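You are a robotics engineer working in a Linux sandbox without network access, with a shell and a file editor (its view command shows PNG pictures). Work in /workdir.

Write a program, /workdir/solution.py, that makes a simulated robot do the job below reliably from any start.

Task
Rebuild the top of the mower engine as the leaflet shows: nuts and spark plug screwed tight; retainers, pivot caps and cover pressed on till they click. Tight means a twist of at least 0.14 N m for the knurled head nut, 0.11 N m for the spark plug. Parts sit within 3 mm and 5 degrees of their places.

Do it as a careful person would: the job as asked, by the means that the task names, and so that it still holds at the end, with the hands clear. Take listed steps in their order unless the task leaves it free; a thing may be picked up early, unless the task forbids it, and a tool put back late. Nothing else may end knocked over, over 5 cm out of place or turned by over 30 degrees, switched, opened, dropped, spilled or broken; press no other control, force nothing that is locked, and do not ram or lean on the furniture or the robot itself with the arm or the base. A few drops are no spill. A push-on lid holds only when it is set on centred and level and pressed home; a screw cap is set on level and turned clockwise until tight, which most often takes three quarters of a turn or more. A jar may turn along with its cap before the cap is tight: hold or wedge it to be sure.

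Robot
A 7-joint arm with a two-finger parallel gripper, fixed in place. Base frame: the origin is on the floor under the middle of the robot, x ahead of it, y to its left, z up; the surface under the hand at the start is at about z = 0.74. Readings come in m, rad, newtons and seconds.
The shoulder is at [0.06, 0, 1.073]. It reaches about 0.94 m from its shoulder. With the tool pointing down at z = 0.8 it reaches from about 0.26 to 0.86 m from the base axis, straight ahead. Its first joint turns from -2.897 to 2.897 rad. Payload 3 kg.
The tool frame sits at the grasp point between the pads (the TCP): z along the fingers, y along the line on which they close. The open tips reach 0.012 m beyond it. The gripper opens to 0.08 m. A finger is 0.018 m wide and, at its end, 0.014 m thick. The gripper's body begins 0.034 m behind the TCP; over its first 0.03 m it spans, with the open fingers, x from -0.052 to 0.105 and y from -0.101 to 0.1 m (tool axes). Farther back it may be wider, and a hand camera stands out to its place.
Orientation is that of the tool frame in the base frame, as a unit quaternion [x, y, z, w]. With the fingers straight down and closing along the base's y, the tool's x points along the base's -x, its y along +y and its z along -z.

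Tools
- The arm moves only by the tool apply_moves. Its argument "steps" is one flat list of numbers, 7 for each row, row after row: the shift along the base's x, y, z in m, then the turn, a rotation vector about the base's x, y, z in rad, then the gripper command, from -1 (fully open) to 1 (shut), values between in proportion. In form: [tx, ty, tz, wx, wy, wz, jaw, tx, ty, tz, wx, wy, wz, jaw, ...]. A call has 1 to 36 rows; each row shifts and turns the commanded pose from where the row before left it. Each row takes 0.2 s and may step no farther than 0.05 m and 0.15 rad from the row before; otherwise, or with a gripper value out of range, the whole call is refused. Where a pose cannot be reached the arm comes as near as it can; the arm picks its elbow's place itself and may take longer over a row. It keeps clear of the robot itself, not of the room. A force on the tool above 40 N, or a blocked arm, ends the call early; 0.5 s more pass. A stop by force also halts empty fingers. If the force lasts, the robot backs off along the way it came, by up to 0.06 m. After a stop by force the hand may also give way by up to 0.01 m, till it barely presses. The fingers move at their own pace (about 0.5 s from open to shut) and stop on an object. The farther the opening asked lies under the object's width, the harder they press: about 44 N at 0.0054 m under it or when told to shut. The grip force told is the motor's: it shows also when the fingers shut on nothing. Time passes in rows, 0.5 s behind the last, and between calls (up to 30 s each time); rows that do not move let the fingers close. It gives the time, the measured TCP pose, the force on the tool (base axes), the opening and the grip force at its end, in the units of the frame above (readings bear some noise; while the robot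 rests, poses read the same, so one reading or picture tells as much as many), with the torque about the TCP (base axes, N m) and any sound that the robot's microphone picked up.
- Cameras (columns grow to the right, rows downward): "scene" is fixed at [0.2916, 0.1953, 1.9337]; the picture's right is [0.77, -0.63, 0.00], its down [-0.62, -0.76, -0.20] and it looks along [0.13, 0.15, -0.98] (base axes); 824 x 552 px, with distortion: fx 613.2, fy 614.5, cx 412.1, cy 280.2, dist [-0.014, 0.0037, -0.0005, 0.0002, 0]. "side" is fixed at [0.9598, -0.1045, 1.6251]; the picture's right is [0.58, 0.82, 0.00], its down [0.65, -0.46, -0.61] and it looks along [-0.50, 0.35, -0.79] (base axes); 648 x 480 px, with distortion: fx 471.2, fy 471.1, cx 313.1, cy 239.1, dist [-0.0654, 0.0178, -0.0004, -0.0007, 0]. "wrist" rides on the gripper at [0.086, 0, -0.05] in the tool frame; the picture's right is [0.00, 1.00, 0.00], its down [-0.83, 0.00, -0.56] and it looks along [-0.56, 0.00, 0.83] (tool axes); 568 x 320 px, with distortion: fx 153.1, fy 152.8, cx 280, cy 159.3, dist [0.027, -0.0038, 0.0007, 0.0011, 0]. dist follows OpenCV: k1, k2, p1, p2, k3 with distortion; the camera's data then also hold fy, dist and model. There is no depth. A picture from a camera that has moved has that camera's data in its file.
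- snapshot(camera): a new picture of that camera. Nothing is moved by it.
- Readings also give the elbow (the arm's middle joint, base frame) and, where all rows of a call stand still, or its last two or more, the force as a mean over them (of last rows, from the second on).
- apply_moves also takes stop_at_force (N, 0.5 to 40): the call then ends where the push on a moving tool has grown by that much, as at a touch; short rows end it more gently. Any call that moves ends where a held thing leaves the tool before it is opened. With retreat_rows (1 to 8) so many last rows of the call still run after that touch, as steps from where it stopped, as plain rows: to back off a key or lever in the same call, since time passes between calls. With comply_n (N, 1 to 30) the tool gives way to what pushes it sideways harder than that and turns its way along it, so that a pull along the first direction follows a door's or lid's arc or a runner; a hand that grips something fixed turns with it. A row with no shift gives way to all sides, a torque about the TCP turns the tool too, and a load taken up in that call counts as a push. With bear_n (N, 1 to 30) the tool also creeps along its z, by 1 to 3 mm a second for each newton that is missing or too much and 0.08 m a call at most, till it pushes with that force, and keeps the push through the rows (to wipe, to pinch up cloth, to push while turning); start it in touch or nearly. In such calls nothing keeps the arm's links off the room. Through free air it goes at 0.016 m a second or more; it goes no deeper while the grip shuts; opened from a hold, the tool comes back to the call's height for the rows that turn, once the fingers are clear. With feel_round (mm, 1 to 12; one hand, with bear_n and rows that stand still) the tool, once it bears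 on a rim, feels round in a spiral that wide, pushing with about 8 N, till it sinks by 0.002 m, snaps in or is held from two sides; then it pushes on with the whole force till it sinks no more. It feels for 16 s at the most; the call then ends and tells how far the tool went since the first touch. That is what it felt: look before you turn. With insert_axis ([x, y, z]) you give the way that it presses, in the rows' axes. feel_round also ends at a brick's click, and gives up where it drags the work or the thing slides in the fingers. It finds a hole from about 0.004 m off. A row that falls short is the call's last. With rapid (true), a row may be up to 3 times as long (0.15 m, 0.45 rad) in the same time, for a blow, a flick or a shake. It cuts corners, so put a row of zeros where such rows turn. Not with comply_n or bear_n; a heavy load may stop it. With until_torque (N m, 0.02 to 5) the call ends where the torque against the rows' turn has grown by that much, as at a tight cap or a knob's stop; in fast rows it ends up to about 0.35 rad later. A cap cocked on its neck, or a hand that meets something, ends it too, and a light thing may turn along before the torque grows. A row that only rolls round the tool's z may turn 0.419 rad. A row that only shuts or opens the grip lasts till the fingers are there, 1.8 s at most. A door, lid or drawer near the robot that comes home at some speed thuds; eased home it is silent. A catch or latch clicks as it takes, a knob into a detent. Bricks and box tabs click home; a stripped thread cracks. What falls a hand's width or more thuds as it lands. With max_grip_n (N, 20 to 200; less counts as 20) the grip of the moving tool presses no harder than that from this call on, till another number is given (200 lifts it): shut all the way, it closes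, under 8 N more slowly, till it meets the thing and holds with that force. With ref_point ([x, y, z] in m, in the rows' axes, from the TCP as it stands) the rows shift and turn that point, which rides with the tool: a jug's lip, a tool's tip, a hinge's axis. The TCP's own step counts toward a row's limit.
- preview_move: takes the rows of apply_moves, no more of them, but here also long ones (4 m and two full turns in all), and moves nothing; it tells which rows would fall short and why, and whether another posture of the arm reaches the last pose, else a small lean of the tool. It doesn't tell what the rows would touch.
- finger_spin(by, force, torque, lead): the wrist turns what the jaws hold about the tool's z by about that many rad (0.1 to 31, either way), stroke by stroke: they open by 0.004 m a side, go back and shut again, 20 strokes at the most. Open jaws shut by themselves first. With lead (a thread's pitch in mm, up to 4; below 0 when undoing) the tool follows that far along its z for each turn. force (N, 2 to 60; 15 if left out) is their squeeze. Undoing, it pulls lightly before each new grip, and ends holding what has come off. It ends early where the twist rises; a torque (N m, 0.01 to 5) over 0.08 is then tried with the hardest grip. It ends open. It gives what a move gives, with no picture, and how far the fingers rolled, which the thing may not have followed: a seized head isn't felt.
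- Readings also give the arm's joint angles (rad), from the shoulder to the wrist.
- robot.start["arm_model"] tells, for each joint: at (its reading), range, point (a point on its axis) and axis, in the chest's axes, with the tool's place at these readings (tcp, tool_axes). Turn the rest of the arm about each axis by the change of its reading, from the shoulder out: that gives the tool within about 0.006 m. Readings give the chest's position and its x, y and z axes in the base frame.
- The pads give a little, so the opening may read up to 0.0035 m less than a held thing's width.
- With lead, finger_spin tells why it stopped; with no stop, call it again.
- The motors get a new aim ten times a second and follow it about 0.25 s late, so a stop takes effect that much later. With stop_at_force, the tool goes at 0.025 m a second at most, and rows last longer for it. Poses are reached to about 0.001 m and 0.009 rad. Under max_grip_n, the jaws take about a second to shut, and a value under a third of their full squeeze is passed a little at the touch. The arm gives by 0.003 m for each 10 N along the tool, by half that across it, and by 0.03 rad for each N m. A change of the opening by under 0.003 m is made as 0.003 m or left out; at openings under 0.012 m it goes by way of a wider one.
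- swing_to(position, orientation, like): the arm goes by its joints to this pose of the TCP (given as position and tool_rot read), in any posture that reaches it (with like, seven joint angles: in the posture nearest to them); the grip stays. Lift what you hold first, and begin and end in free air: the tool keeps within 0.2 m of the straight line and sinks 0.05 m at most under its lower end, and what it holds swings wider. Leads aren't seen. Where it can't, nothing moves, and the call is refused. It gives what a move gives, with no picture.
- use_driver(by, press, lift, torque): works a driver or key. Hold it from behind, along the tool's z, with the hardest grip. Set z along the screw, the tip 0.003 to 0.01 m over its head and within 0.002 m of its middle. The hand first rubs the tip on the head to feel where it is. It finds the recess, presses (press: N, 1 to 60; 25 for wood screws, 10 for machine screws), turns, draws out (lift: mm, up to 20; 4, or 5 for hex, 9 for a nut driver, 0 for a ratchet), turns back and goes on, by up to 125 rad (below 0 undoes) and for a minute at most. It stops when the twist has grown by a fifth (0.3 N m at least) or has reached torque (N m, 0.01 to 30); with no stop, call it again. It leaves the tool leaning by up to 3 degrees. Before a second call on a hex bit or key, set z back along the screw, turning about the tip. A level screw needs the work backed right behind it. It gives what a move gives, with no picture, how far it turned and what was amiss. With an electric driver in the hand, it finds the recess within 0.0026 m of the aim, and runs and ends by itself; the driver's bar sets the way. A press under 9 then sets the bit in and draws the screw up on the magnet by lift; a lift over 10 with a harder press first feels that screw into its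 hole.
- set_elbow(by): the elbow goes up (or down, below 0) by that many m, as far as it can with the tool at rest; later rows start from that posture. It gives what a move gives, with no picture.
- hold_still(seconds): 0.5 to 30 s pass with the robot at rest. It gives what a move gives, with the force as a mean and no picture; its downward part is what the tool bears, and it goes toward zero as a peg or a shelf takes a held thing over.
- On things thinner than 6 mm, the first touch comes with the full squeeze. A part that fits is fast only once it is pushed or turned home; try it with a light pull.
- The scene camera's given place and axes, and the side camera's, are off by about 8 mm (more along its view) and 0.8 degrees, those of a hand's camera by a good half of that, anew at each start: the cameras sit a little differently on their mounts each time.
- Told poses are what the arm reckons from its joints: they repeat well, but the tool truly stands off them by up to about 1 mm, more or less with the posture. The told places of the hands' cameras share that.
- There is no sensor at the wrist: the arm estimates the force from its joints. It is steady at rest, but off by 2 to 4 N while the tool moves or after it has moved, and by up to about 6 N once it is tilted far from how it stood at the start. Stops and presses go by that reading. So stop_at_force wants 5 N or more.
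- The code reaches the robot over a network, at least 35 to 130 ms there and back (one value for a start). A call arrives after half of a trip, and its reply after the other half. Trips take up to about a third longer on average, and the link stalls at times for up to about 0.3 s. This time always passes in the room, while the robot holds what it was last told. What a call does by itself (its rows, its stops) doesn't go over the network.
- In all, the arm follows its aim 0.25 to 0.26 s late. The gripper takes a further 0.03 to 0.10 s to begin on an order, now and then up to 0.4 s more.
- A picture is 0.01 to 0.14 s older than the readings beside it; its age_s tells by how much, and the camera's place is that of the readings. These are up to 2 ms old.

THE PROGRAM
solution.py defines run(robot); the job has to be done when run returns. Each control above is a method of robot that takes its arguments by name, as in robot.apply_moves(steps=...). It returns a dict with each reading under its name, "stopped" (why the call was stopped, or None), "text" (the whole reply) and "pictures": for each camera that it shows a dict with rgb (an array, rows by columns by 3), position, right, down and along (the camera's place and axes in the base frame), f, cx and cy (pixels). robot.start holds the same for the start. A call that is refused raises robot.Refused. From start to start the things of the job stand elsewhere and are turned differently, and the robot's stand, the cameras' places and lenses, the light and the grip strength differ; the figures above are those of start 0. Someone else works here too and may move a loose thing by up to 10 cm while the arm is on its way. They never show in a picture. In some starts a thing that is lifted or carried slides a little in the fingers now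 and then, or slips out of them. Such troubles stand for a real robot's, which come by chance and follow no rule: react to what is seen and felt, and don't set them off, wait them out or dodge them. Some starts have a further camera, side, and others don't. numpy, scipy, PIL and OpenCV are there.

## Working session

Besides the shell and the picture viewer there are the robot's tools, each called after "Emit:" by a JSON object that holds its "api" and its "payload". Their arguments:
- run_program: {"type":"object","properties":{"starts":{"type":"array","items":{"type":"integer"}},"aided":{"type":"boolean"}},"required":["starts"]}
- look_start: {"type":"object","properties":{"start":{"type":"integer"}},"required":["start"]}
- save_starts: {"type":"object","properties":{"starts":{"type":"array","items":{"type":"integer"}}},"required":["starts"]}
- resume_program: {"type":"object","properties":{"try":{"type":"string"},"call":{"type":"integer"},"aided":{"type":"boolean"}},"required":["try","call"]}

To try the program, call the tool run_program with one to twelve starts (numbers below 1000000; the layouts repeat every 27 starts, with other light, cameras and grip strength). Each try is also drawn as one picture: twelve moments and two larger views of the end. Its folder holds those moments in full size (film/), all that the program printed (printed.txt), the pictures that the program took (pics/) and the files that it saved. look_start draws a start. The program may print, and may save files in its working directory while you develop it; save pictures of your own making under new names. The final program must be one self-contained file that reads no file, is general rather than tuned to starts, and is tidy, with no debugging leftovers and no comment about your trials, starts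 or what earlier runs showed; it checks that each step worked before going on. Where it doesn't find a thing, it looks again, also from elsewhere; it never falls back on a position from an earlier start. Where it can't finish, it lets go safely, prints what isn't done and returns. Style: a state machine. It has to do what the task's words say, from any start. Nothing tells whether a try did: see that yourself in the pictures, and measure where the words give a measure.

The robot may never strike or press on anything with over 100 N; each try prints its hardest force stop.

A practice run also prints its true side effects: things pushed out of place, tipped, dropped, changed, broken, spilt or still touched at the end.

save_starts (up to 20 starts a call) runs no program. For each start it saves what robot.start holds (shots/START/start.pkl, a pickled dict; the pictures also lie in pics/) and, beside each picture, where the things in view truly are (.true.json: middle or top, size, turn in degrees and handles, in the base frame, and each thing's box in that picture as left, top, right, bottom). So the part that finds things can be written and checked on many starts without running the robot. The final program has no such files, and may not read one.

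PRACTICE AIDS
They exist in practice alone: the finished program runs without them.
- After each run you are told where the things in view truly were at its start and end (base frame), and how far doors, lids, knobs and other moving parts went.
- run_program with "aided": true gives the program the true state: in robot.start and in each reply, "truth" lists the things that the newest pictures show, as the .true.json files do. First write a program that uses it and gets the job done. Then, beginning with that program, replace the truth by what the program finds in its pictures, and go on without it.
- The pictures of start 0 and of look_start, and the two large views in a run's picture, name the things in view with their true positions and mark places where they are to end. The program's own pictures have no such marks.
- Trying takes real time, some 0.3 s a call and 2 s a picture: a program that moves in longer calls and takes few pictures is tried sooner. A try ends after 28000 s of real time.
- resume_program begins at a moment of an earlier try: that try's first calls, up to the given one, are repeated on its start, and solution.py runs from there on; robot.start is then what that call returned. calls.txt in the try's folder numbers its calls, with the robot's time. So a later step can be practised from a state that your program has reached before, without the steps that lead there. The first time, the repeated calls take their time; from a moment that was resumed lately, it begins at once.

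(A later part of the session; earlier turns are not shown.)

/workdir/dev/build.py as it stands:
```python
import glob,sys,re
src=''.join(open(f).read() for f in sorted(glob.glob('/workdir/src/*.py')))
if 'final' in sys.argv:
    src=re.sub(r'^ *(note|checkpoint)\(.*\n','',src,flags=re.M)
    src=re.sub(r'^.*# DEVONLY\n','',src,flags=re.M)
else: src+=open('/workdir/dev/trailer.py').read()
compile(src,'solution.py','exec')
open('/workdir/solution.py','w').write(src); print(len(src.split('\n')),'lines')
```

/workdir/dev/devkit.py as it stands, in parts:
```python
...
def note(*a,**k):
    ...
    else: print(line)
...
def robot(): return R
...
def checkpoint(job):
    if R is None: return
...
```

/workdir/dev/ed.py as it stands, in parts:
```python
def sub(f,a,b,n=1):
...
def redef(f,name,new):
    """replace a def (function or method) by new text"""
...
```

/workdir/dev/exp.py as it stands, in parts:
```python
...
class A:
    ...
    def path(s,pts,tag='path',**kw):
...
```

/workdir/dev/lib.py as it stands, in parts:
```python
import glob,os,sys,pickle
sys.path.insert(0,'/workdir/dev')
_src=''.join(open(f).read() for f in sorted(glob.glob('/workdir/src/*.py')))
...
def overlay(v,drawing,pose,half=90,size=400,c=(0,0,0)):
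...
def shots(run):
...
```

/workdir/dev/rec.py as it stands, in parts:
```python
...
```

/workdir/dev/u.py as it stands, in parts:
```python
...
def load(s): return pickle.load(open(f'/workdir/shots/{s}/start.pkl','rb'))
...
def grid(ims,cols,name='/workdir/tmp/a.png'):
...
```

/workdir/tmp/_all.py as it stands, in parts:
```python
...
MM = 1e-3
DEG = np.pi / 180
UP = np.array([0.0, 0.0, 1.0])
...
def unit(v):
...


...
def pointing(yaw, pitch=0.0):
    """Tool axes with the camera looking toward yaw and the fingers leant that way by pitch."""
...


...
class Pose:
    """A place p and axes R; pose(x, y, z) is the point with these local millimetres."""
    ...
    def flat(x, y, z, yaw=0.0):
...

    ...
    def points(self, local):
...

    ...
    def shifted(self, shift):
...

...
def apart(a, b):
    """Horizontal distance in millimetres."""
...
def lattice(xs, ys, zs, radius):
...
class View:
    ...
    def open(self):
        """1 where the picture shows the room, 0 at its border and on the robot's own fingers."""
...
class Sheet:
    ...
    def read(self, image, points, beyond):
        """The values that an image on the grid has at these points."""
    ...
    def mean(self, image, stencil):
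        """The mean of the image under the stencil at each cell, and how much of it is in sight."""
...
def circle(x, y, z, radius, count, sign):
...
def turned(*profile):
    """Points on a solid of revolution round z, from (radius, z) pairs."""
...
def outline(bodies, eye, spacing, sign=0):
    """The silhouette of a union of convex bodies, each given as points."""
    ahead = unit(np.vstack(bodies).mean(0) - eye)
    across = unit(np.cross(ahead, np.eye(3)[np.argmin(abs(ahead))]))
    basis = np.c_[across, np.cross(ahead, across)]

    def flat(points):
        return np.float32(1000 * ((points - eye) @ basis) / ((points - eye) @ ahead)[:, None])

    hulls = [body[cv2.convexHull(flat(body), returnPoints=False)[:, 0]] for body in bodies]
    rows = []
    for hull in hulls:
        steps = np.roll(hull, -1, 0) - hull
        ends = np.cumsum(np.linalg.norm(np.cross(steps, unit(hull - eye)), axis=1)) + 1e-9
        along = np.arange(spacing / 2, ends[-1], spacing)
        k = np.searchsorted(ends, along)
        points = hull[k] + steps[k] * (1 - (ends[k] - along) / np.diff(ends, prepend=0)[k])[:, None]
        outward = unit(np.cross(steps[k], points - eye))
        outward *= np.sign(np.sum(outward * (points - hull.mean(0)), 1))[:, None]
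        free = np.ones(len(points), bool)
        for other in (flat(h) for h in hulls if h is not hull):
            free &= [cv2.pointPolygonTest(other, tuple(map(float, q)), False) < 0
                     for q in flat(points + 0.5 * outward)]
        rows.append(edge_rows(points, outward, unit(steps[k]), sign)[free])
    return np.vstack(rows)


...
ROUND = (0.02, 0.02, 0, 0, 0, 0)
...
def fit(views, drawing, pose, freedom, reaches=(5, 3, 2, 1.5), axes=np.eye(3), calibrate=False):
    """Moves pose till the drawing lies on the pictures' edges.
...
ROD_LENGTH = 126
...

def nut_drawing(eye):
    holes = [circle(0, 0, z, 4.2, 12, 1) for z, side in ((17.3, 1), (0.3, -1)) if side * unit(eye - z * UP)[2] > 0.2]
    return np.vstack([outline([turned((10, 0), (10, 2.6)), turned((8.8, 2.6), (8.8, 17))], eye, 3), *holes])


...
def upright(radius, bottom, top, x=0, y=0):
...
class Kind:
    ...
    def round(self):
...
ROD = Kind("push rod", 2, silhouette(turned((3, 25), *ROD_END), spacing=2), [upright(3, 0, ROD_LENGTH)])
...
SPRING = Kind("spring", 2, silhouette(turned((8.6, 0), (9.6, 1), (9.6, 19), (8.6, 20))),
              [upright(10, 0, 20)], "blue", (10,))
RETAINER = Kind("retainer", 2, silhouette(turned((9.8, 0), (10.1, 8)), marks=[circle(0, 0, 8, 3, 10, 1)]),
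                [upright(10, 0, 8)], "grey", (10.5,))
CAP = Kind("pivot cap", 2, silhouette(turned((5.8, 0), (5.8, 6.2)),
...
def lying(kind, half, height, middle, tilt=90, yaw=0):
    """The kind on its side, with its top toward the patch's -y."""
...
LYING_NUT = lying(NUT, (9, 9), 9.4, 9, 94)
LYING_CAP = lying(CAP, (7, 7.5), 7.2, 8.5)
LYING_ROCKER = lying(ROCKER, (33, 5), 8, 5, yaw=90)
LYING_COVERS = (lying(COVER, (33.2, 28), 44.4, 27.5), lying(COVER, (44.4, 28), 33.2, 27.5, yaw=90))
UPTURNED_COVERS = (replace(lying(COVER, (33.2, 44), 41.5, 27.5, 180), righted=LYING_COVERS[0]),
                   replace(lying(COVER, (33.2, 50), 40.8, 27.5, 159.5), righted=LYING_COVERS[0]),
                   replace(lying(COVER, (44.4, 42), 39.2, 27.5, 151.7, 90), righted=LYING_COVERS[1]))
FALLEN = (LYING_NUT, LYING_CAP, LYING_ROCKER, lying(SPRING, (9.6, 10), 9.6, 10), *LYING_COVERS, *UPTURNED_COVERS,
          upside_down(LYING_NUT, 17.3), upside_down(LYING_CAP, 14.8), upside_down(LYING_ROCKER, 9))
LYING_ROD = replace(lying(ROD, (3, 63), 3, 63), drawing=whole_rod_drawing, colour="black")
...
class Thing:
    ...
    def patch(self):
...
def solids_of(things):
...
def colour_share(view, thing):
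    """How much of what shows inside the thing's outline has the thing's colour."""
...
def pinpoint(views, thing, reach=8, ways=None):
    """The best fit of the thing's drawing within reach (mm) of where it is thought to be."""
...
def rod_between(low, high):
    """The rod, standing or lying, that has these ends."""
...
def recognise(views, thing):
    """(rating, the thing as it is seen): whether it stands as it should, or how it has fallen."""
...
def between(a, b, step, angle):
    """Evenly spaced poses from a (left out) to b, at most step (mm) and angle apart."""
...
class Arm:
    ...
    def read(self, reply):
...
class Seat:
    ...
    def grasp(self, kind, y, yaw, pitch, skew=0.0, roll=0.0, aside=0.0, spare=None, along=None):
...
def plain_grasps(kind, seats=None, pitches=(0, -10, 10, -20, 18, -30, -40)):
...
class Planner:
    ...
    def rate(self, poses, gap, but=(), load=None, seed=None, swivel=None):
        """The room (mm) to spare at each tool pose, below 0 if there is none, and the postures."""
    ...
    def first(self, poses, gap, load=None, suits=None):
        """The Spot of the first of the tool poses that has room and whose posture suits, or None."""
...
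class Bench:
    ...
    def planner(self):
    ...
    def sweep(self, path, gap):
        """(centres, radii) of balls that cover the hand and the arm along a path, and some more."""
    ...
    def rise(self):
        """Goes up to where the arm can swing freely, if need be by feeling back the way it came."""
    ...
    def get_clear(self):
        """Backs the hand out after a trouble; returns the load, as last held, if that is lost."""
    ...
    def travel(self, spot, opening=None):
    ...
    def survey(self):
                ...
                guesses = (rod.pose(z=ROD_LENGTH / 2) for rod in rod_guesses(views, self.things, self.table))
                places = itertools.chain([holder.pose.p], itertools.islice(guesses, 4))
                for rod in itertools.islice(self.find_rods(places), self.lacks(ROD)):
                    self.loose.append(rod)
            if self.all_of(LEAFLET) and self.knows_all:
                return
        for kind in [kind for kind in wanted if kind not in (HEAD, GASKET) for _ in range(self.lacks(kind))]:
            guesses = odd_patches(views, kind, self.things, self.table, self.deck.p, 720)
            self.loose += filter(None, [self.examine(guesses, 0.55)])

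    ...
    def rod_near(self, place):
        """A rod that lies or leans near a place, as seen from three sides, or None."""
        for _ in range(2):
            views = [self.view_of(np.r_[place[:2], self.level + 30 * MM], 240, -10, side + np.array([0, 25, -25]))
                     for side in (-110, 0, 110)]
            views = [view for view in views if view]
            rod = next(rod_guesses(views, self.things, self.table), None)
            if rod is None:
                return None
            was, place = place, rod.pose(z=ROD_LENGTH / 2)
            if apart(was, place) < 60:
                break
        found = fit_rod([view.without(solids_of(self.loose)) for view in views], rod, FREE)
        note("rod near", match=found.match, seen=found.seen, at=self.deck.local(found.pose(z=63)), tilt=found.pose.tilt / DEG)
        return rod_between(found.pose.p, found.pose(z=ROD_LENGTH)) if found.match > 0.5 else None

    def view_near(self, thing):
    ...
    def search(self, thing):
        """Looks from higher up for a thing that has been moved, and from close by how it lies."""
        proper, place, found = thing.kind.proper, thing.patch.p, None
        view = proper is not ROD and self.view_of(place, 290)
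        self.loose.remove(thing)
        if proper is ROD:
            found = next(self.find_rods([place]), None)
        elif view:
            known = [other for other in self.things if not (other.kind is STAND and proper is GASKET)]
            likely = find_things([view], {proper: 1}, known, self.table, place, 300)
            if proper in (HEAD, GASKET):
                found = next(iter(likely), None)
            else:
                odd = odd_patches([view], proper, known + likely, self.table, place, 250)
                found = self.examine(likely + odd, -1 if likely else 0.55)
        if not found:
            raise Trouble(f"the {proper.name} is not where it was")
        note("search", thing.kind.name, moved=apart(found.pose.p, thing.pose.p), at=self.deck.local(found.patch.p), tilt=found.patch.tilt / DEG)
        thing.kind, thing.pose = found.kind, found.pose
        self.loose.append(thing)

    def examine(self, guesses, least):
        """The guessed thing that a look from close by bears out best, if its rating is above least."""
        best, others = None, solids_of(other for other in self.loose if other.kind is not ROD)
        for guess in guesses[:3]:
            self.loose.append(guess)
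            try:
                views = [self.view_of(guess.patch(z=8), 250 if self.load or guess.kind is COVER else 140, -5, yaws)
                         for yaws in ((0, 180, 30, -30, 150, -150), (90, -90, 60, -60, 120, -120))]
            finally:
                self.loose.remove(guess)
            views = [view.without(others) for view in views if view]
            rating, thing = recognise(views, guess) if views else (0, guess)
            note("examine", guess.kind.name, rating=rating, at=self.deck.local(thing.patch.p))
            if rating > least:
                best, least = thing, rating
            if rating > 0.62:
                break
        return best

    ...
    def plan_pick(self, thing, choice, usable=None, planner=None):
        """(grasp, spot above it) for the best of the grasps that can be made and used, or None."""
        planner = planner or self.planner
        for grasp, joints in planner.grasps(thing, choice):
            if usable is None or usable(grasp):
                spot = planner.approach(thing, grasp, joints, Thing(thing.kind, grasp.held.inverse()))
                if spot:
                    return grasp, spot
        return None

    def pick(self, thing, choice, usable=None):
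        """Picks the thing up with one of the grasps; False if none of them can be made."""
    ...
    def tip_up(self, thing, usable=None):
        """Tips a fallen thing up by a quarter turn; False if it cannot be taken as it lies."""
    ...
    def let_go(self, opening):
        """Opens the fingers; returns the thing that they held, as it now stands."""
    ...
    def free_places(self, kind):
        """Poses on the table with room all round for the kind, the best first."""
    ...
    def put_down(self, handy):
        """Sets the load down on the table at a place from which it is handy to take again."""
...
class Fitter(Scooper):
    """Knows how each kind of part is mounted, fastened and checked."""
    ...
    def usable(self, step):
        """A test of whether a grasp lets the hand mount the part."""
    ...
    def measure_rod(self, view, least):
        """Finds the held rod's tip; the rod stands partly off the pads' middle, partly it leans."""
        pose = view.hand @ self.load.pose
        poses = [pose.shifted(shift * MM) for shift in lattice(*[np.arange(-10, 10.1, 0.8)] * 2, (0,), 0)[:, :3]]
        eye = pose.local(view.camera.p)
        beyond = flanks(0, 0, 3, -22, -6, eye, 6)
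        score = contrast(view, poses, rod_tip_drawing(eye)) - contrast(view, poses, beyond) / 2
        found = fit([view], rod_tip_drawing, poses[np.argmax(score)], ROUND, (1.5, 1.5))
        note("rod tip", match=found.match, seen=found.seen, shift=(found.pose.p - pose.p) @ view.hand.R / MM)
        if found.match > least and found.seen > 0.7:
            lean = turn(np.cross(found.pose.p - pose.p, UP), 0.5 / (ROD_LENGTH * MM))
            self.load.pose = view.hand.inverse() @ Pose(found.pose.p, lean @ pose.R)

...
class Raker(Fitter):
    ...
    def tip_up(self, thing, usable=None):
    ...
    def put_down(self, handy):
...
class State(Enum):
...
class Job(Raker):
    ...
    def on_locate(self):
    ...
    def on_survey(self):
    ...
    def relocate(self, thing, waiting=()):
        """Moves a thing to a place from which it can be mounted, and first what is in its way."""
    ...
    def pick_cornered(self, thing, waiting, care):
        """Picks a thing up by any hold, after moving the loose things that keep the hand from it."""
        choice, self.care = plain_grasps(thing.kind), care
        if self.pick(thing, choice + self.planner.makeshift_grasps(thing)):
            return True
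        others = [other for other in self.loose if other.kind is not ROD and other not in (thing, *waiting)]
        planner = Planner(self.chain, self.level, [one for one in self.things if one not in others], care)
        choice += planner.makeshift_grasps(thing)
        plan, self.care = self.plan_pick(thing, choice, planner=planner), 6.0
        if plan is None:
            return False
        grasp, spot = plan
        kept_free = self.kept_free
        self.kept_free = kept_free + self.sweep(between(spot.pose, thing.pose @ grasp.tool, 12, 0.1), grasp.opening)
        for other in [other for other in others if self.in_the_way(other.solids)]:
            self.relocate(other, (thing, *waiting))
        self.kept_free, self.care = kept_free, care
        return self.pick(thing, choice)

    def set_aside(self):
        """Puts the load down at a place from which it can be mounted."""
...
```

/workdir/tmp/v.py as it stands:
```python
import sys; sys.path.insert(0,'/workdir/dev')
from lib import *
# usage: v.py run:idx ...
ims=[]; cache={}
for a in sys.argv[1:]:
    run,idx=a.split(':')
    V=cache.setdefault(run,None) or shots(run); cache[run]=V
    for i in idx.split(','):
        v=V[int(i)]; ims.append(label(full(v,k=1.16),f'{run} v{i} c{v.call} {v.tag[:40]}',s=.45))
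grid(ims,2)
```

```bash
cd /workdir && sed -n 1,94p src/jr_rods.py; grep -n "" runs/067_start116/notes.txt | awk -F: '/== PREPARE push rod/{c++} c>=1' | grep -v "== \|drift\|carry\|over ok\|arrived" | head -48 | cut -c1-130
```

```text
# ------------------------------------------------------------------------------------------------
# Push rods away from the engine: back into their holder, and as a rake
# ------------------------------------------------------------------------------------------------

STROKE = 20.0       # how far a part is pushed before it is looked at again


def cheapest_ways(toll, cell):
    """For each cell of a grid, the least sum of tolls on a way between it and the given one."""
    sums = np.full(toll.shape, 1e6)
    sums[cell] = 0
    for _ in range(2 * len(toll)):
        straight = ndimage.minimum_filter(sums, footprint=ndimage.generate_binary_structure(2, 1))
        sums = np.minimum(sums, np.minimum(straight + toll, ndimage.minimum_filter(sums, 3) + 1.41 * toll))
    return sums


def pushes(thing):
    """Yields (point on its outline, way, pose afterwards) for pushes that do not glance off a thing."""
    patch, kind = thing.patch, thing.kind
    for out in ring(0, 0, 0, 1, 24 if kind.round else 4):
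        along = np.cross(UP, out)
        deep, wide = (kind.half[0], 0) if kind.round else abs(np.array([out, along])[:, :2]) @ kind.half
        for offset, slew in itertools.product((0, -0.7, 0.7) if wide > 20 else (0,), (0, -20, 20) if wide else (0,)):
            lever, way = patch.R @ (deep * out + offset * wide * along), turn(UP, slew * DEG) @ patch.R @ -out
            spin = STROKE * np.cross(lever, way)[2] / (lever @ lever + 20 ** 2)
            point = patch.p + lever * MM
            yield point, way, thing.pose.spun(spin, point).shifted(STROKE * MM * way)


class Raker(Fitter):
    """Stands rods in their holder, and uses one to push parts out from where no hand gets in."""

    HOVER = 32.0        # of the rod's tip between the strokes

    def stowing_step(self, load):
        """A step that stands the held rod in a free slot of the holder, or None."""
        steps = [Step(ROD, (0, 0, 0), tuple(range(0, 360, 10)), 45, 16, frame=slot) for slot in self.free_slots()]
        return next((step for step in steps if self.plan_mount(step, load, 6)), None)

    def tip_up(self, thing, usable=None):
        if thing.kind is not LYING_ROD:
            return super().tip_up(thing, usable)
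        return super().tip_up(thing, lambda grasp: self.stowing_step(Thing(ROD, grasp.held.inverse())))

    def put_down(self, handy):
        if self.load.kind is not ROD:
            return super().put_down(handy)
        self.view_holder()
        step = self.stowing_step(self.load)
        if step is None:
            raise Trouble("the push rod cannot be brought to its holder")
        self.peck(self.line_up(step), 19, 4, 2.5)
        self.leave(step)
        self.loose.append(self.mounted.pop())
        return self.loose[-1]

    def open_bench(self):
        """A planner that knows the rods in their holder, but none of the things that can be moved."""
        rods = [thing for thing in self.loose if thing.kind is ROD] + [Thing(ROD, slot) for slot in self.free_slots()]
        return Planner(self.chain, self.level, self.fixed + self.mounted + rods)

    def course(self, thing):
        """A function that tells how hard it is to get from points to a place where the thing can be taken."""
        sheet, kind, planner = Sheet([], thing.patch.p, 360, 6.0), thing.kind, self.open_bench()
        points, others = sheet.points, solids_of(other for other in self.things if other is not thing)
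        free = room(others, points.reshape(-1, 1, 3) + 5 * MM * UP, np.zeros(1)).reshape(points.shape[:2])
        toll = (np.interp(np.minimum(free, self.table.margin(points) - 15), [4, 12, 30], [60, 4, 1])
                + np.interp(self.chain.radius(points), [0.84, 0.92], [0, 4]))
        grasps = plain_grasps(kind, pitches=(0, -20, 18, -40))

        def handy(point):
            poses = [Pose.flat(*point, thing.patch.yaw + yaw) @ kind.rest for yaw in (0, np.pi / 2)[:len(kind.half)]]
            return all(planner.rate([pose @ grasp.tool for grasp in grasps], [grasp.opening for grasp in grasps],
                                    swivel=0.0)[0].max() > 2 for pose in poses)

        efforts = cheapest_ways(toll, (sheet.size // 2,) * 2)
        cells = [cell for cell in itertools.product(range(2, sheet.size, 5), repeat=2) if toll[cell] < 2]
        goal = next((cell for cell in sorted(cells, key=efforts.item)[:160] if handy(points[cell])), None)
        if goal is None:
            return None
        note("course", goal=self.deck.local(points[goal]), effort=efforts[goal])
        efforts = cheapest_ways(toll, goal)
        return lambda places: sheet.read(efforts, places, efforts.max())

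    def plan_stroke(self, thing, point, way, load):
        """(spot above it, the rod's tip at the start and at the end) for a push at a point, or None."""
        planner, held, outward = self.planner, load.pose.inverse(), heading(self.chain.azimuth(point))
        others = solids_of(other for other in self.things if other is not thing)
        track = np.r_[point[:2], self.level + 4.5 * MM] + np.arange(-45, 10)[:, None] * MM * way
        yaws = bearing(self.arm.pose.R) - bearing(held.R) + np.array(sorted(range(-160, 181, 20), key=abs)) * DEG
        strokes = {}
        for lean, aside in sorted(itertools.product(range(-15, 41, 5), (0, -14, 14)), key=np.linalg.norm):
            slant = turn(np.cross(outward, UP) * lean + outward * aside, DEG)
304:[1015 v71 t1912] sight push rod match=0.96 seen=1.00 share=1.00 moved=14.0
305:[1017 v72 t1914] sight push rod match=0.98 seen=1.00 share=1.00 moved=0.94
306:[1025 v72 t1925] grip push rod gap=5.1 force=35.6 miss=(-0.53,0.00,0.07) cost=0.00
312:[1034 v73 t1943] rod tip match=0.92 seen=1.00 shift=(-2.1,0.21,0.00)
313:[1037 v73 t1957] lower above=-1.44 off=(-1.00,0.10) force=(-1.00,0.80,1.20)
316:[1040 v74 t1960] inspect push rod None 0 match=0.74 seen=1.00 at=(0.29,-1.47,0.00) turn=0.55 share=0.00
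319:[1044 v75 t1967] sight push rod match=0.96 seen=0.91 share=1.00 moved=2.0
320:[1049 v75 t1974] grip push rod gap=4.8 force=35.7 miss=(-0.43,0.00,-0.27) cost=0.00
325:[1058 v76 t1993] rod tip match=0.65 seen=1.00 shift=(-7.6,10.4,0.02)
326:[1061 v76 t1999] lower above=95.1 off=(3.1,-4.0) force=(-1.20,-0.30,0.90)
327:[1062 v76 t2001] lower above=95.0 off=(3.1,-3.7) force=(-2.2,0.20,1.60)
328:[1062 v76 t2001] feel
329:[1064 v76 t2020] TROUBLE the push rod does not go into its hole 
332:[1067 v77 t2024] rod tip match=0.62 seen=1.00 shift=(-8.1,9.0,-0.64)
333:[1069 v77 t2029] lower above=93.4 off=(6.0,-7.0) force=(-1.20,-0.20,1.00)
334:[1070 v77 t2031] lower above=93.4 off=(5.9,-6.9) force=(-0.90,-0.80,0.90)
335:[1070 v77 t2031] feel
336:[1072 v77 t2050] TROUBLE the push rod does not go into its hole 
339:[1075 v78 t2054] rod tip match=0.50 seen=1.00 shift=(-7.4,7.2,-1.01)
340:[1077 v78 t2059] lower above=93.4 off=(5.4,-7.2) force=(-0.90,0.80,-0.20)
341:[1078 v78 t2061] lower above=93.4 off=(5.2,-7.0) force=(-1.10,0.80,0.20)
342:[1078 v78 t2061] feel
343:[1080 v78 t2079] TROUBLE the push rod does not go into its hole 
348:[1084 v79 t2091] holder match=1.00 seen=1.00 moved=(0.40,-0.67,0.00)
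353:[1091 v80 t2106] rod tip match=0.64 seen=1.00 shift=(12.0,-1.25,0.81)
354:[1093 v80 t2111] peck shift=(0.00,0.00,0.00) above=16.9 force=(0.10,-0.70,1.30)
355:[1097 v80 t2116] peck shift=(2.5,0.00,0.00) above=16.8 force=(-1.30,0.20,0.70)
356:[1100 v80 t2120] peck shift=(1.25,2.2,0.00) above=16.8 force=(-2.0,0.90,0.80)
357:[1104 v80 t2126] peck shift=(-1.25,2.2,0.00) above=16.7 force=(-0.30,1.20,0.30)
358:[1108 v80 t2131] peck shift=(-2.5,0.00,0.00) above=16.9 force=(-1.20,-1.00,1.00)
359:[1110 v80 t2134] peck shift=(-1.25,-2.2,0.00) above=16.9 force=(-1.10,1.00,2.1)
360:[1112 v80 t2137] peck shift=(1.25,-2.2,0.00) above=16.9 force=(-0.50,1.10,0.60)
361:[1115 v80 t2141] peck shift=(5.0,0.00,0.00) above=16.9 force=(-0.60,-0.20,-0.90)
362:[1118 v80 t2145] peck shift=(4.0,2.9,0.00) above=16.8 force=(-0.50,0.20,0.50)
363:[1120 v80 t2148] peck shift=(1.55,4.8,0.00) above=16.8 force=(-0.90,1.20,-0.30)
364:[1122 v80 t2151] peck shift=(-1.55,4.8,0.00) above=16.8 force=(-0.20,2.3,1.30)
365:[1124 v80 t2154] peck shift=(-4.0,2.9,0.00) above=17.1 force=(-1.20,0.80,1.60)
366:[1128 v80 t2160] peck shift=(-5.0,0.00,0.00) above=16.7 force=(-0.20,0.90,0.90)
367:[1131 v80 t2164] peck shift=(-4.0,-2.9,0.00) above=16.8 force=(-1.10,1.40,0.10)
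368:[1135 v80 t2169] peck shift=(-1.55,-4.8,0.00) above=16.9 force=(-1.20,2.5,0.50)
369:[1137 v80 t2172] peck shift=(1.55,-4.8,0.00) above=16.7 force=(-1.50,1.40,1.20)
370:[1141 v80 t2178] peck shift=(4.0,-2.9,0.00) above=17.0 force=(-1.90,1.50,1.40)
371:[1145 v80 t2183] peck shift=(7.5,0.00,0.00) above=16.8 force=(-0.90,1.00,0.50)
372:[1147 v80 t2186] peck shift=(6.8,3.3,0.00) above=16.9 force=(-1.10,2.6,0.30)
373:[1149 v80 t2189] peck shift=(4.7,5.9,0.00) above=16.8 force=(-0.40,1.20,1.80)
374:[1151 v80 t2192] peck shift=(1.67,7.3,0.00) above=16.9 force=(-1.00,0.20,1.90)
375:[1154 v80 t2196] peck shift=(-1.67,7.3,0.00) above=16.9 force=(0.60,1.30,2.6)
376:[1158 v80 t2202] peck shift=(-4.7,5.9,0.00) above=17.0 force=(-2.3,1.60,0.50)
```

```bash
cd /workdir && python tmp/v.py 067_start116:73,76,80 067_start124:77,99 067_start129:85; grep -h "rod tip" runs/06[0-9]_*/notes.txt | sed 's/.*match=//' | awk '{print $1,$3}' | sed 's/shift=(//; s/)//; s/,/ /g' | awk '{ax=$2<0?-$2:$2; ay=$3<0?-$3:$3; if (ax>6||ay>2||$1<0.8) print}' | tr '\n' ';'; grep -h "rod tip" runs/06[0-9]_*/notes.txt | wc -l; grep -n "" runs/067_start124/notes.txt | sed -n 343,375p | grep -v "== \|drift\|slot\|holder" | cut -c1-150
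```

```text
0.85 7.5 -0.03 2.7;0.78 6.6 0.01 2.5;0.77 -0.39 0.21 0.00;0.55 -1.83 1.27 -0.00;0.78 -1.58 0.59 -0.00;0.47 5.3 -0.81 1.88;0.89 6.3 0.40 2.3;1.00 12.7 -0.60 4.7;0.74 6.5 -0.23 2.3;0.43 7.9 1.73 1.40;0.90 15.4 -0.84 2.8;1.00 -9.8 -0.57 1.73;0.89 7.7 -1.35 2.9;0.71 3.2 -0.64 0.02;0.67 -4.6 -0.18 -0.00;0.78 -4.4 0.14 0.78;0.62 -0.33 -0.38 -0.00;0.91 -8.5 0.04 0.02;0.96 -8.8 -0.02 0.02;0.62 -2.8 1.52 0.01;0.78 -0.99 -0.66 0.00;0.79 6.8 -0.43 2.6;0.60 0.74 -0.04 -0.24;0.65 -7.6 10.4 0.02;0.62 -8.1 9.0 -0.64;0.50 -7.4 7.2 -1.01;0.64 12.0 -1.25 0.81;0.71 -6.6 7.2 -0.95;0.68 -6.5 7.4 -1.40;0.59 11.3 -1.51 1.51;0.62 -9.1 11.3 -0.05;0.58 -9.3 9.7 -0.86;0.57 -8.5 6.9 -1.15;0.68 10.9 -1.68 1.32;1.00 -9.0 -0.44 0.02;0.67 -0.63 1.67 0.00;0.79 -4.1 0.66 -0.00;0.00 0.00 10.5 6.9;0.06 10.3 3.9 3.9;0.78 -2.1 0.48 -0.00;106
343:[1092 v103 t1993] rod guess score=0.64
344:[1092 v103 t1993] rod near match=0.73 seen=0.79 at=(137.2,-56.4,-157.6) tilt=89.8
345:[1092 v103 t1993] search push rod moved=0.35 at=(137.2,-56.4,-160.6) tilt=0.17
346:[1092 v103 t1993] bred push rod spare=3.7 q4=2.5 swivel=0.00 n=169
347:[1096 v104 t2003] sight push rod match=0.76 seen=0.45 share=1.00 moved=0.54
348:[1102 v104 t2012] grip push rod gap=14.9 force=36.3 miss=(0.89,0.00,0.61) cost=27.5
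349:[1102 v104 t2012] TROUBLE the fingers did not close on the push rod as they should 
353:[1104 v104 t2017] relocate push rod at=(136.5,7.2,-157.8)
357:[1120 v108 t2047] rod guess score=0.58
358:[1120 v108 t2047] rod near match=0.59 seen=0.85 at=(131.0,-58.0,-164.9) tilt=78.2
359:[1120 v108 t2047] search push rod moved=126.4 at=(130.9,-57.3,-167.8) tilt=11.8
360:[1120 v108 t2047] bred push rod spare=-14.5 q4=0.00 swivel=-0.80 n=0
361:[1120 v108 t2047] bred push rod spare=-14.5 q4=0.00 swivel=-0.80 n=0
362:[1120 v108 t2047] bred push rod spare=-14.3 q4=0.00 swivel=-0.45 n=0
363:[1120 v108 t2047] bred push rod spare=-14.3 q4=0.00 swivel=-0.45 n=0
364:[1120 v108 t2047] TROUBLE the push rod cannot be reached 
368:[1121 v108 t2056] relocate push rod at=(138.4,-119.2,-177.8)
372:[1137 v112 t2086] rod guess score=0.55
373:[1137 v112 t2086] rod near match=0.50 seen=0.87 at=(130.6,-57.2,-164.2) tilt=82.8
374:[1137 v112 t2086] search push rod moved=2.7 at=(130.5,-56.8,-167.2) tilt=7.2
375:[1137 v112 t2086] bred push rod spare=-31.1 q4=0.00 swivel=0.00 n=0
```

View /workdir/tmp/a.png

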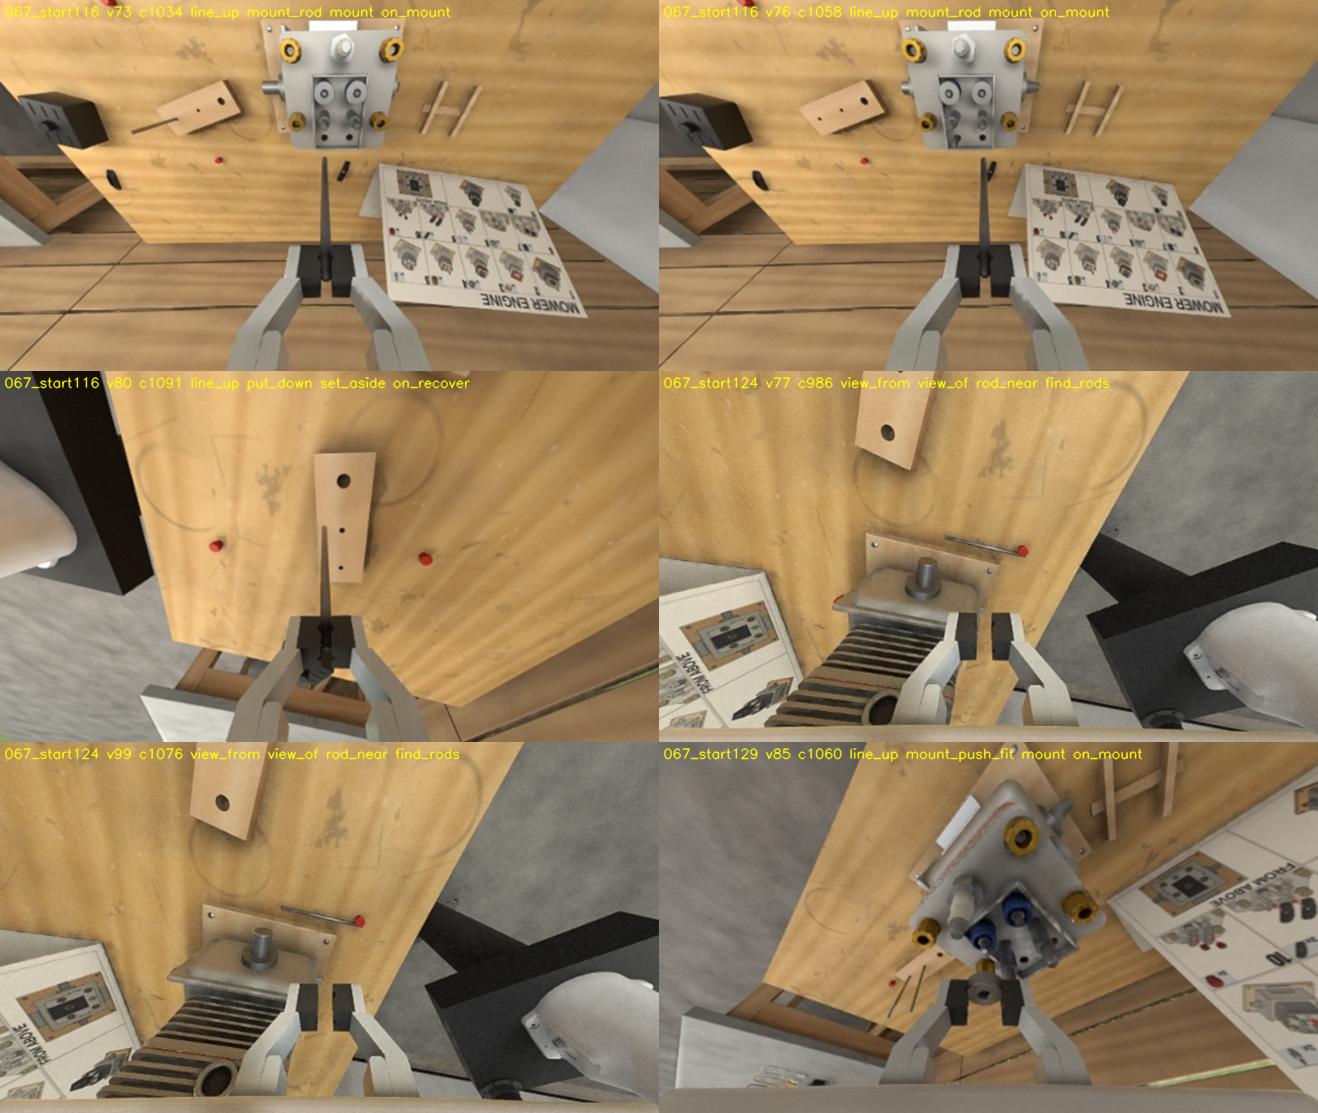

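```bash
cd /workdir && cp -r src tmp/src_067 && cat > tmp/e15.py <<'EOF'
import sys; sys.path.insert(0,'/workdir/dev')
from ed import *
redef('e','nut_drawing','''
def bore_ends(radius, bottom, top, eye, count):
    """Those mouths of a bore along z that face the eye."""
    return [circle(0, 0, z, radius, count, 1) for z, side in ((top, 1), (bottom, -1))
            if side * unit(eye - z * UP)[2] > 0.2]


def nut_drawing(eye):
    return np.vstack([outline([turned((10, 0), (10, 2.6)), turned((8.8, 2.6), (8.8, 17))], eye, 3),
                      *bore_ends(4.2, 0.3, 17.3, eye, 12)])


def retainer_drawing(eye):
    return np.vstack([outline([turned((9.8, 0), (10.1, 8))], eye, 3), *bore_ends(3, 0, 8, eye, 10)])
''')
redef('e','silhouette','''
def silhouette(*bodies, spacing=3.0):
    return lambda eye: outline(bodies, eye, spacing)
''')
sub('e','''RETAINER = Kind("retainer", 2, silhouette(turned((9.8, 0), (10.1, 8)), marks=[circle(0, 0, 8, 3, 10, 1)]),
                [upright(10, 0, 8)], "grey", (10.5,))''','''RETAINER = Kind("retainer", 2, retainer_drawing, [upright(10, 0, 8)], "grey", (10.5,))''')
sub('e','''FALLEN = (LYING_NUT, LYING_CAP, LYING_ROCKER, lying(SPRING, (9.6, 10), 9.6, 10), *LYING_COVERS, *UPTURNED_COVERS,
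''','''FALLEN = (LYING_NUT, LYING_CAP, LYING_ROCKER, lying(SPRING, (9.6, 10), 9.6, 10), lying(RETAINER, (10, 4), 10, 4),
          *LYING_COVERS, *UPTURNED_COVERS,
''')
sub('i','''                found = self.examine(likely + odd, -1 if likely else 0.55)
''','''                unmoved = (guess for guess in likely if apart(guess.patch.p, place) < 30)
                found = self.examine(likely + odd) or next(unmoved, None)
''')
sub('i','self.examine(guesses, 0.55)','self.examine(guesses)')
sub('i','''    def examine(self, guesses, least):
        """The guessed thing that a look from close by bears out best, if its rating is above least."""
        best, others = None, solids_of(other for other in self.loose if other.kind is not ROD)
        for guess in guesses[:3]:''','''    def examine(self, guesses):
        """The guessed thing that a look from close by bears out best, as it is seen to lie, or None."""
        best, least, others = None, 0.52, solids_of(other for other in self.loose if other.kind is not ROD)
        for guess in guesses[:4]:''')
sub('i','''        return rod_between(found.pose.p, found.pose(z=ROD_LENGTH)) if found.match > 0.5 else None
''','''        ends = found.pose.points(np.outer([0, ROD_LENGTH], UP))
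        ends[ends[:, 2] < self.level + 7 * MM, 2] = self.level + 3 * MM
        return rod_between(*ends) if found.match > 0.5 else None
''')
sub('i','''            if usable is None or usable(grasp):
                spot''','''            closed, _ = planner.rate([thing.pose @ grasp.tool], grasp.width, (thing,), seed=joints)
            note("closing barred", thing.kind.name, spare=closed[0]) if closed[0] <= -1.5 else None
            if closed[0] > -1.5 and (usable is None or usable(grasp)):
                spot''')
sub('k','''        self.kept_free = kept_free + self.sweep(between(spot.pose, thing.pose @ grasp.tool, 12, 0.1), grasp.opening)
''','''        path = between(spot.pose, thing.pose @ grasp.tool, 12, 0.1)
        self.kept_free = kept_free + self.sweep(path, grasp.opening) + self.sweep(path[-1:], grasp.width)
''')
sub('j','''        poses = [pose.shifted(shift * MM) for shift in lattice(*[np.arange(-10, 10.1, 0.8)] * 2, (0,), 0)[:, :3]]
''','''        across = unit(view.hand.R[:, 1] * [1, 1, 0])
        poses = [pose.shifted((x * np.cross(across, UP) + y * across) * MM)
                 for x in np.arange(-14.4, 14.5, 0.8) for y in np.arange(-2.4, 2.5, 0.8)]
''')
EOF
python tmp/e15.py; python dev/build.py; cat > tmp/s5.py <<'EOF'
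import sys; sys.path.insert(0,'/workdir/dev')
from lib import *
V=shots('067_start130'); ims=[]
deck=V[114].deck
for a,b,xy in ((114,115,(294.5,-7.2)),(141,142,(301.7,-1.9))):
    g=Thing(RETAINER,Pose.flat(*deck(*xy,-160)))
    r,t=recognise([V[a],V[b]],g); print(r,t.kind.rest.tilt,[x for x in V[a].truth if 'retainer' in x['name']][-1:], t.pose(z=4))
    for k in (a,b): ims+= [overlay(V[k],None,t.pose,25,250,(0,0,4)),overlay(V[k],t.kind.drawing,t.pose,25,250,(0,0,4))]
for k in (116,128):
    f=pinpoint([V[k]],Thing(t.kind,recognise([V[114],V[115]],Thing(RETAINER,Pose.flat(*deck(294.5,-7.2,-160))))[1].pose)); print(f.match,colour_share(V[k],Thing(t.kind,f.pose)))
    ims+= [overlay(V[k],None,f.pose,25,250,(0,0,4)),overlay(V[k],t.kind.drawing,f.pose,25,250,(0,0,4))]
for a,b,xy in ((74,75,(481.3,124.5)),(76,77,(662.7,-37)),(84,85,(669,132))):
    r,t=recognise([V[a],V[b]],Thing(RETAINER,Pose.flat(*deck(*xy,-160)))); print('false',r)
grid(ims,4)
# rod tips
import glob
for run in ('067_start116','067_start129','067_start93'):
    for i,v in enumerate(shots(run)):
        if v.tag.startswith('line_up') and v.load and v.load.kind is ROD and i<82 or v.tag.startswith('line_up mount_rod') and run!='067_start116':
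            class J: pass
            j=J(); j.load=v.load; was=v.load.pose; Fitter.measure_rod(j,v,0.5); print(run,i,np.round((j.load.pose.p-was.p)/MM,1))
EOF
python tmp/s5.py
```

```text
3001 lines
form retainer tilt=0.00 match=0.30 seen=1.00
form retainer tilt=90.0 match=0.90 seen=1.00
0.9 1.5707963267948963 [{'name': 'spring retainer', 'centre': [0.513, 0.232, 0.75], 'size': [0.021, 0.021, 0.008], 'yaw': -16.0, 'tilt': 90, 'foot_top_z': [0.736, 0.763]}] [0.5131284  0.23242462 0.7505    ]
form retainer tilt=0.00 match=0.39 seen=1.00
form retainer tilt=90.0 match=0.76 seen=1.00
0.7551020408163265 1.5707963267948963 [{'name': 'spring retainer', 'centre': [0.516, 0.233, 0.75], 'size': [0.021, 0.021, 0.008], 'yaw': -61.0, 'tilt': 90, 'foot_top_z': [0.736, 0.763]}] [0.51623148 0.23348468 0.7505    ]
form retainer tilt=0.00 match=0.30 seen=1.00
form retainer tilt=90.0 match=0.90 seen=1.00
0.6451612903225806 0.3159609
form retainer tilt=0.00 match=0.30 seen=1.00
form retainer tilt=90.0 match=0.90 seen=1.00
0.7666666666666667 0.31511253
form retainer tilt=0.00 match=0.28 seen=1.00
form retainer tilt=90.0 match=0.36 seen=1.00
false 0.36065573770491804
form retainer tilt=0.00 match=0.28 seen=1.00
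form retainer tilt=90.0 match=0.54 seen=1.00
false 0.54
form retainer tilt=0.00 match=0.33 seen=1.00
form retainer tilt=90.0 match=0.45 seen=1.00
false 0.4489795918367347
rod tip match=0.57 seen=1.00 shift=(-2.3,0.41,0.00)
067_start116 73 [-2.3  0.4  0. ]
rod tip match=0.96 seen=1.00 shift=(-3.2,-0.24,0.01)
067_start116 76 [-3.2 -0.2  0. ]
rod tip match=0.30 seen=1.00 shift=(6.1,-1.61,0.26)
067_start116 77 [0. 0. 0.]
rod tip match=0.08 seen=1.00 shift=(-12.4,1.61,-0.90)
067_start116 78 [0. 0. 0.]
rod tip match=0.55 seen=1.00 shift=(12.1,-1.06,0.80)
067_start116 80 [12.1 -1.1  0.8]
rod tip match=0.33 seen=1.00 shift=(-13.9,4.3,-1.19)
067_start116 81 [0. 0. 0.]
rod tip match=0.64 seen=1.00 shift=(6.1,0.65,0.01)
067_start129 92 [6.1 0.6 0. ]
rod tip match=1.00 seen=1.00 shift=(-9.0,-0.45,0.02)
067_start129 97 [-9.  -0.5  0. ]
rod tip match=0.16 seen=1.00 shift=(6.2,-0.16,2.4)
067_start93 76 [0. 0. 0.]
rod tip match=0.88 seen=1.00 shift=(-3.6,-0.78,1.15)
067_start93 151 [-3.6 -0.8  1.1]
rod tip match=0.83 seen=1.00 shift=(4.2,-0.52,-0.76)
067_start93 194 [ 4.2 -0.5 -0.8]
```

View /workdir/tmp/a.png

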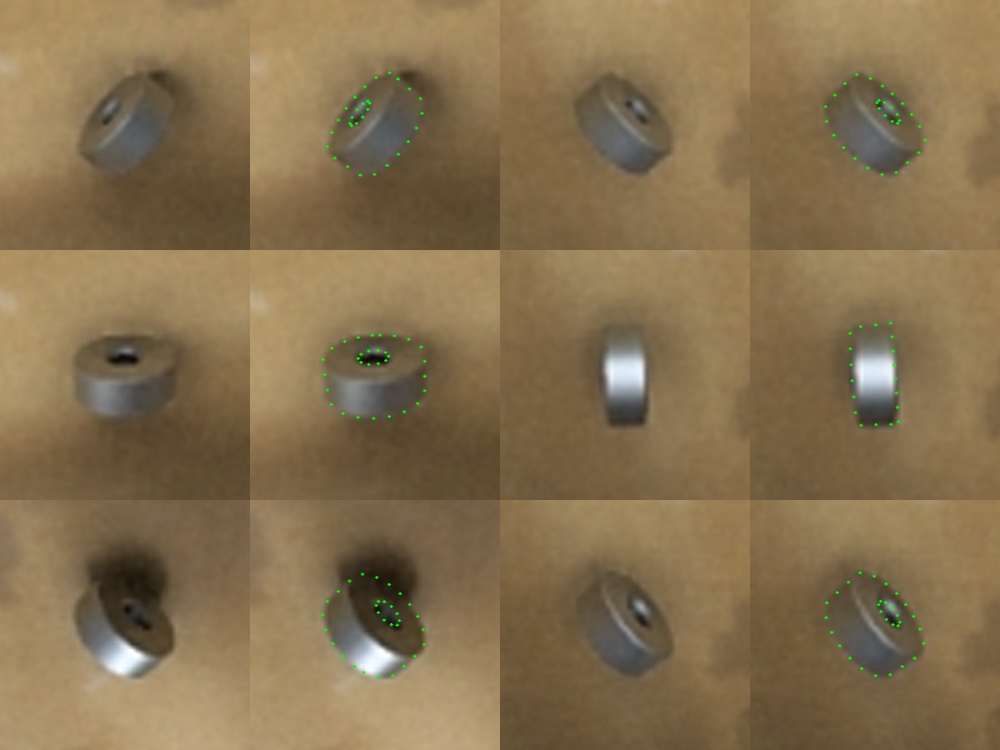

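```bash
cd /workdir && cat > tmp/e16.py <<'EOF'
import sys; sys.path.insert(0,'/workdir/dev')
from ed import *
sub('i','''        best, least, others = None, 0.52, solids_of(other for other in self.loose if other.kind is not ROD)
''','''        best, least = None, 0.6 if any(guess.kind.round for guess in guesses) else 0.5
        others = solids_of(other for other in self.loose if other.kind is not ROD)
''')
sub('i','if rating > 0.62:','if rating > 0.68:')
sub('j','''        found = fit([view], rod_tip_drawing, poses[np.argmax(score)], ROUND, (1.5, 1.5))
''','''        found = max((fit([view], rod_tip_drawing, poses[k], ROUND, (1.5, 1.5)) for k in np.argsort(-score)[:8]),
                    key=lambda found: found.match)
''')
EOF
python tmp/e16.py; cat > tmp/s6.py <<'EOF'
import sys; sys.path.insert(0,'/workdir/dev')
from lib import *
import lib,re
out=[]
for d in sorted(glob.glob('/workdir/runs/06[57]_*')):
    run=os.path.basename(d)
    old={int(m[1]):(float(m[2]),m[3]) for m in re.finditer(r'v(\d+) t\d+\] rod tip match=(\S+) seen=\S+ shift=(\S+)',open(d+'/notes.txt').read())}
    if not old: continue
    V=shots(run)
    for i,o in old.items():
        v=V[i]
        if not v.load or v.load.kind is not ROD: continue
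        class J: pass
        got={}
        lib.note=lambda *a,**k: got.update(k)
        j=J(); j.load=v.load; Fitter.measure_rod(j,v,0.5)
        ox=float(o[1][1:].split(',')[0])
        out.append((got['match'],o[0]))
        if abs(ox-got['shift'][0])>0.9 or got['match']<0.7: print(run,i,o,round(got['match'],2),np.round(got['shift'],1))
print(len(out),np.mean(out,0))
EOF
python tmp/s6.py
```

```text
065_start108 71 (0.78, '(-4.4,0.14,0.78)') 1.0 [-3.4  0.   0.6]
067_start116 76 (0.65, '(-7.6,10.4,0.02)') 0.96 [-3.2 -0.2  0. ]
067_start116 77 (0.62, '(-8.1,9.0,-0.64)') 0.5 [5.9 0.2 0.2]
067_start116 78 (0.5, '(-7.4,7.2,-1.01)') 0.58 [-6.9  1.8 -0.6]
067_start116 80 (0.64, '(12.0,-1.25,0.81)') 0.64 [12.  -1.2  0.8]
067_start116 81 (0.71, '(-6.6,7.2,-0.95)') 0.33 [-13.9   4.3  -1.2]
067_start116 82 (0.68, '(-6.5,7.4,-1.40)') 0.58 [-16.8   2.9  -1.8]
067_start116 84 (0.59, '(11.3,-1.51,1.51)') 0.64 [11.3 -1.6  1.5]
067_start116 104 (0.62, '(-9.1,11.3,-0.05)') 0.92 [-1.6  0.9 -0. ]
067_start116 105 (0.58, '(-9.3,9.7,-0.86)') 0.41 [6.4 1.6 0.2]
067_start116 106 (0.57, '(-8.5,6.9,-1.15)') 0.26 [-8.4  1.5 -0.7]
067_start116 108 (0.68, '(10.9,-1.68,1.32)') 0.68 [10.9 -1.7  1.3]
067_start86 93 (0.0, '(0.00,10.5,6.9)') 0.08 [ 0.  -1.2 13.6]
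067_start93 76 (0.06, '(10.3,3.9,3.9)') 0.58 [6.2 0.  2.4]
62 [0.8726249  0.82451613]
```

```bash
cd /workdir && cat tmp/hook_topple.py; cat dev/trailer.py | head -60
```

```text
job.on_locate(); job.on_survey()
dice=np.random.default_rng(int(abs(job.deck.p[0])*1e5))
def tell(t):
    tr=job.arm.robot.r.snapshot(camera='wrist').get('truth') or []
    tr=[x for x in tr if apart(np.array(x['centre']),t.patch.p)<25]
    note('TRUTH',t.kind.name,'seen tilt %.0f'%(t.kind.rest.tilt/DEG),[(x['name'],x.get('tilt'),round(apart(np.array(x['centre']),t.patch.p),1)) for x in tr])
for kind,wrong in ((NUT,0),(CAP,0),(SPRING,0),(ROCKER,0),(NUT,1),(CAP,1)):
  try:
    checkpoint(job)
    seats=SEATS[kind][1:] if kind is ROCKER else None
    for thing in [t for t in job.loose if t.kind is kind]:
        if job.pick(thing,plain_grasps(kind,seats,(18,))): break
    else: note('NOPICK',kind.name); continue
    job.rise()
    for poses in job.free_places(kind):
        spot=job.planner.first([Pose(p.p+UP*.065,pointing(p.yaw,-60*DEG)) for p in poses],40,job.load)
        if spot: break
    job.travel(spot)
    lost=job.let_go(min(job.arm.gap+14,80)); job.rise()
    lost.pose=Pose.flat(*lost.patch.p[:2],job.level,lost.patch.yaw)@lost.kind.rest
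    job.loose.append(lost); job.search(lost); tell(lost)
    if wrong and lost.kind.righted and not lost.kind.round:
        keep=tipping_grasps
        def tipping_grasps(k): 
            return [replace(g,tool=k.rest.inverse()@at(R=turn(UP,np.pi))@k.rest@g.tool) for g in keep(k)]
        try:
            if not job.tip_up(lost): note('NO WRONG')
        finally: tipping_grasps=keep
        lost=job.loose[-1]; tell(lost)
    for _ in range(5):
        if not lost.kind.righted: break
        try:
            if not job.tip_up(lost): job.relocate(lost)
        except Trouble as e:
            note('TROUBLE',e); job.get_clear()
            if job.load: job.set_aside()
        lost=job.loose[-1]; tell(lost)
  except Trouble as e:
    note('TROUBLE',e); job.get_clear()
    if job.load: job.put_down(lambda t:True)
job.rise()
job.state=State.DONE


# ---- development only
import sys as _sys
_sys.path.insert(0, '/workdir/dev')
import devkit as _dk
_dk.G = globals()
note, checkpoint, run = _dk.note, _dk.checkpoint, _dk.run
```

```bash
cd /workdir && cat > tmp/hook.py <<'EOF'
job.on_locate(); job.on_survey()
def tell(t):
    tr=job.arm.robot.r.snapshot(camera='wrist').get('truth') or []
    tr=[x for x in tr if apart(np.array(x['centre']),t.patch.p)<25]
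    note('TRUTH',t.kind.name,'seen tilt %.0f'%(t.kind.rest.tilt/DEG),[(x['name'],x.get('tilt'),round(apart(np.array(x['centre']),t.patch.p),1)) for x in tr])
kind=RETAINER; done=0
for trial in range(4):
  try:
    if done: break
    checkpoint(job)
    for thing in [t for t in job.loose if t.kind is kind]:
        if job.pick(thing,plain_grasps(kind,None,(18,))): break
    else: note('NOPICK',kind.name); break
    job.rise()
    for poses in job.free_places(kind):
        spot=job.planner.first([Pose(p.p+UP*h,pointing(p.yaw,-(66+2*trial)*DEG)) for h in (.03,.04,.05,.06,.07,.08) for p in poses],40,job.load)
        if spot: break
    note('height',z=(spot.pose.p[2]-job.level)*1e3)
    job.travel(spot)
    lost=job.let_go(min(job.arm.gap+14,80)); job.rise()
    lost.pose=Pose.flat(*lost.patch.p[:2],job.level,lost.patch.yaw)@lost.kind.rest
    job.loose.append(lost); job.search(lost); tell(lost)
    for _ in range(4):
        if not lost.kind.righted: break
        done=1
        try:
            if not job.tip_up(lost): job.relocate(lost)
        except Trouble as e:
            note('TROUBLE',e); job.get_clear()
            if job.load: job.set_aside()
        lost=job.loose[-1]; tell(lost)
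  except Trouble as e:
    note('TROUBLE',e); job.get_clear()
    if job.load: job.put_down(lambda t:True)
job.rise()
job.state=State.DONE
EOF
python dev/build.py
```

```text
3003 lines
```

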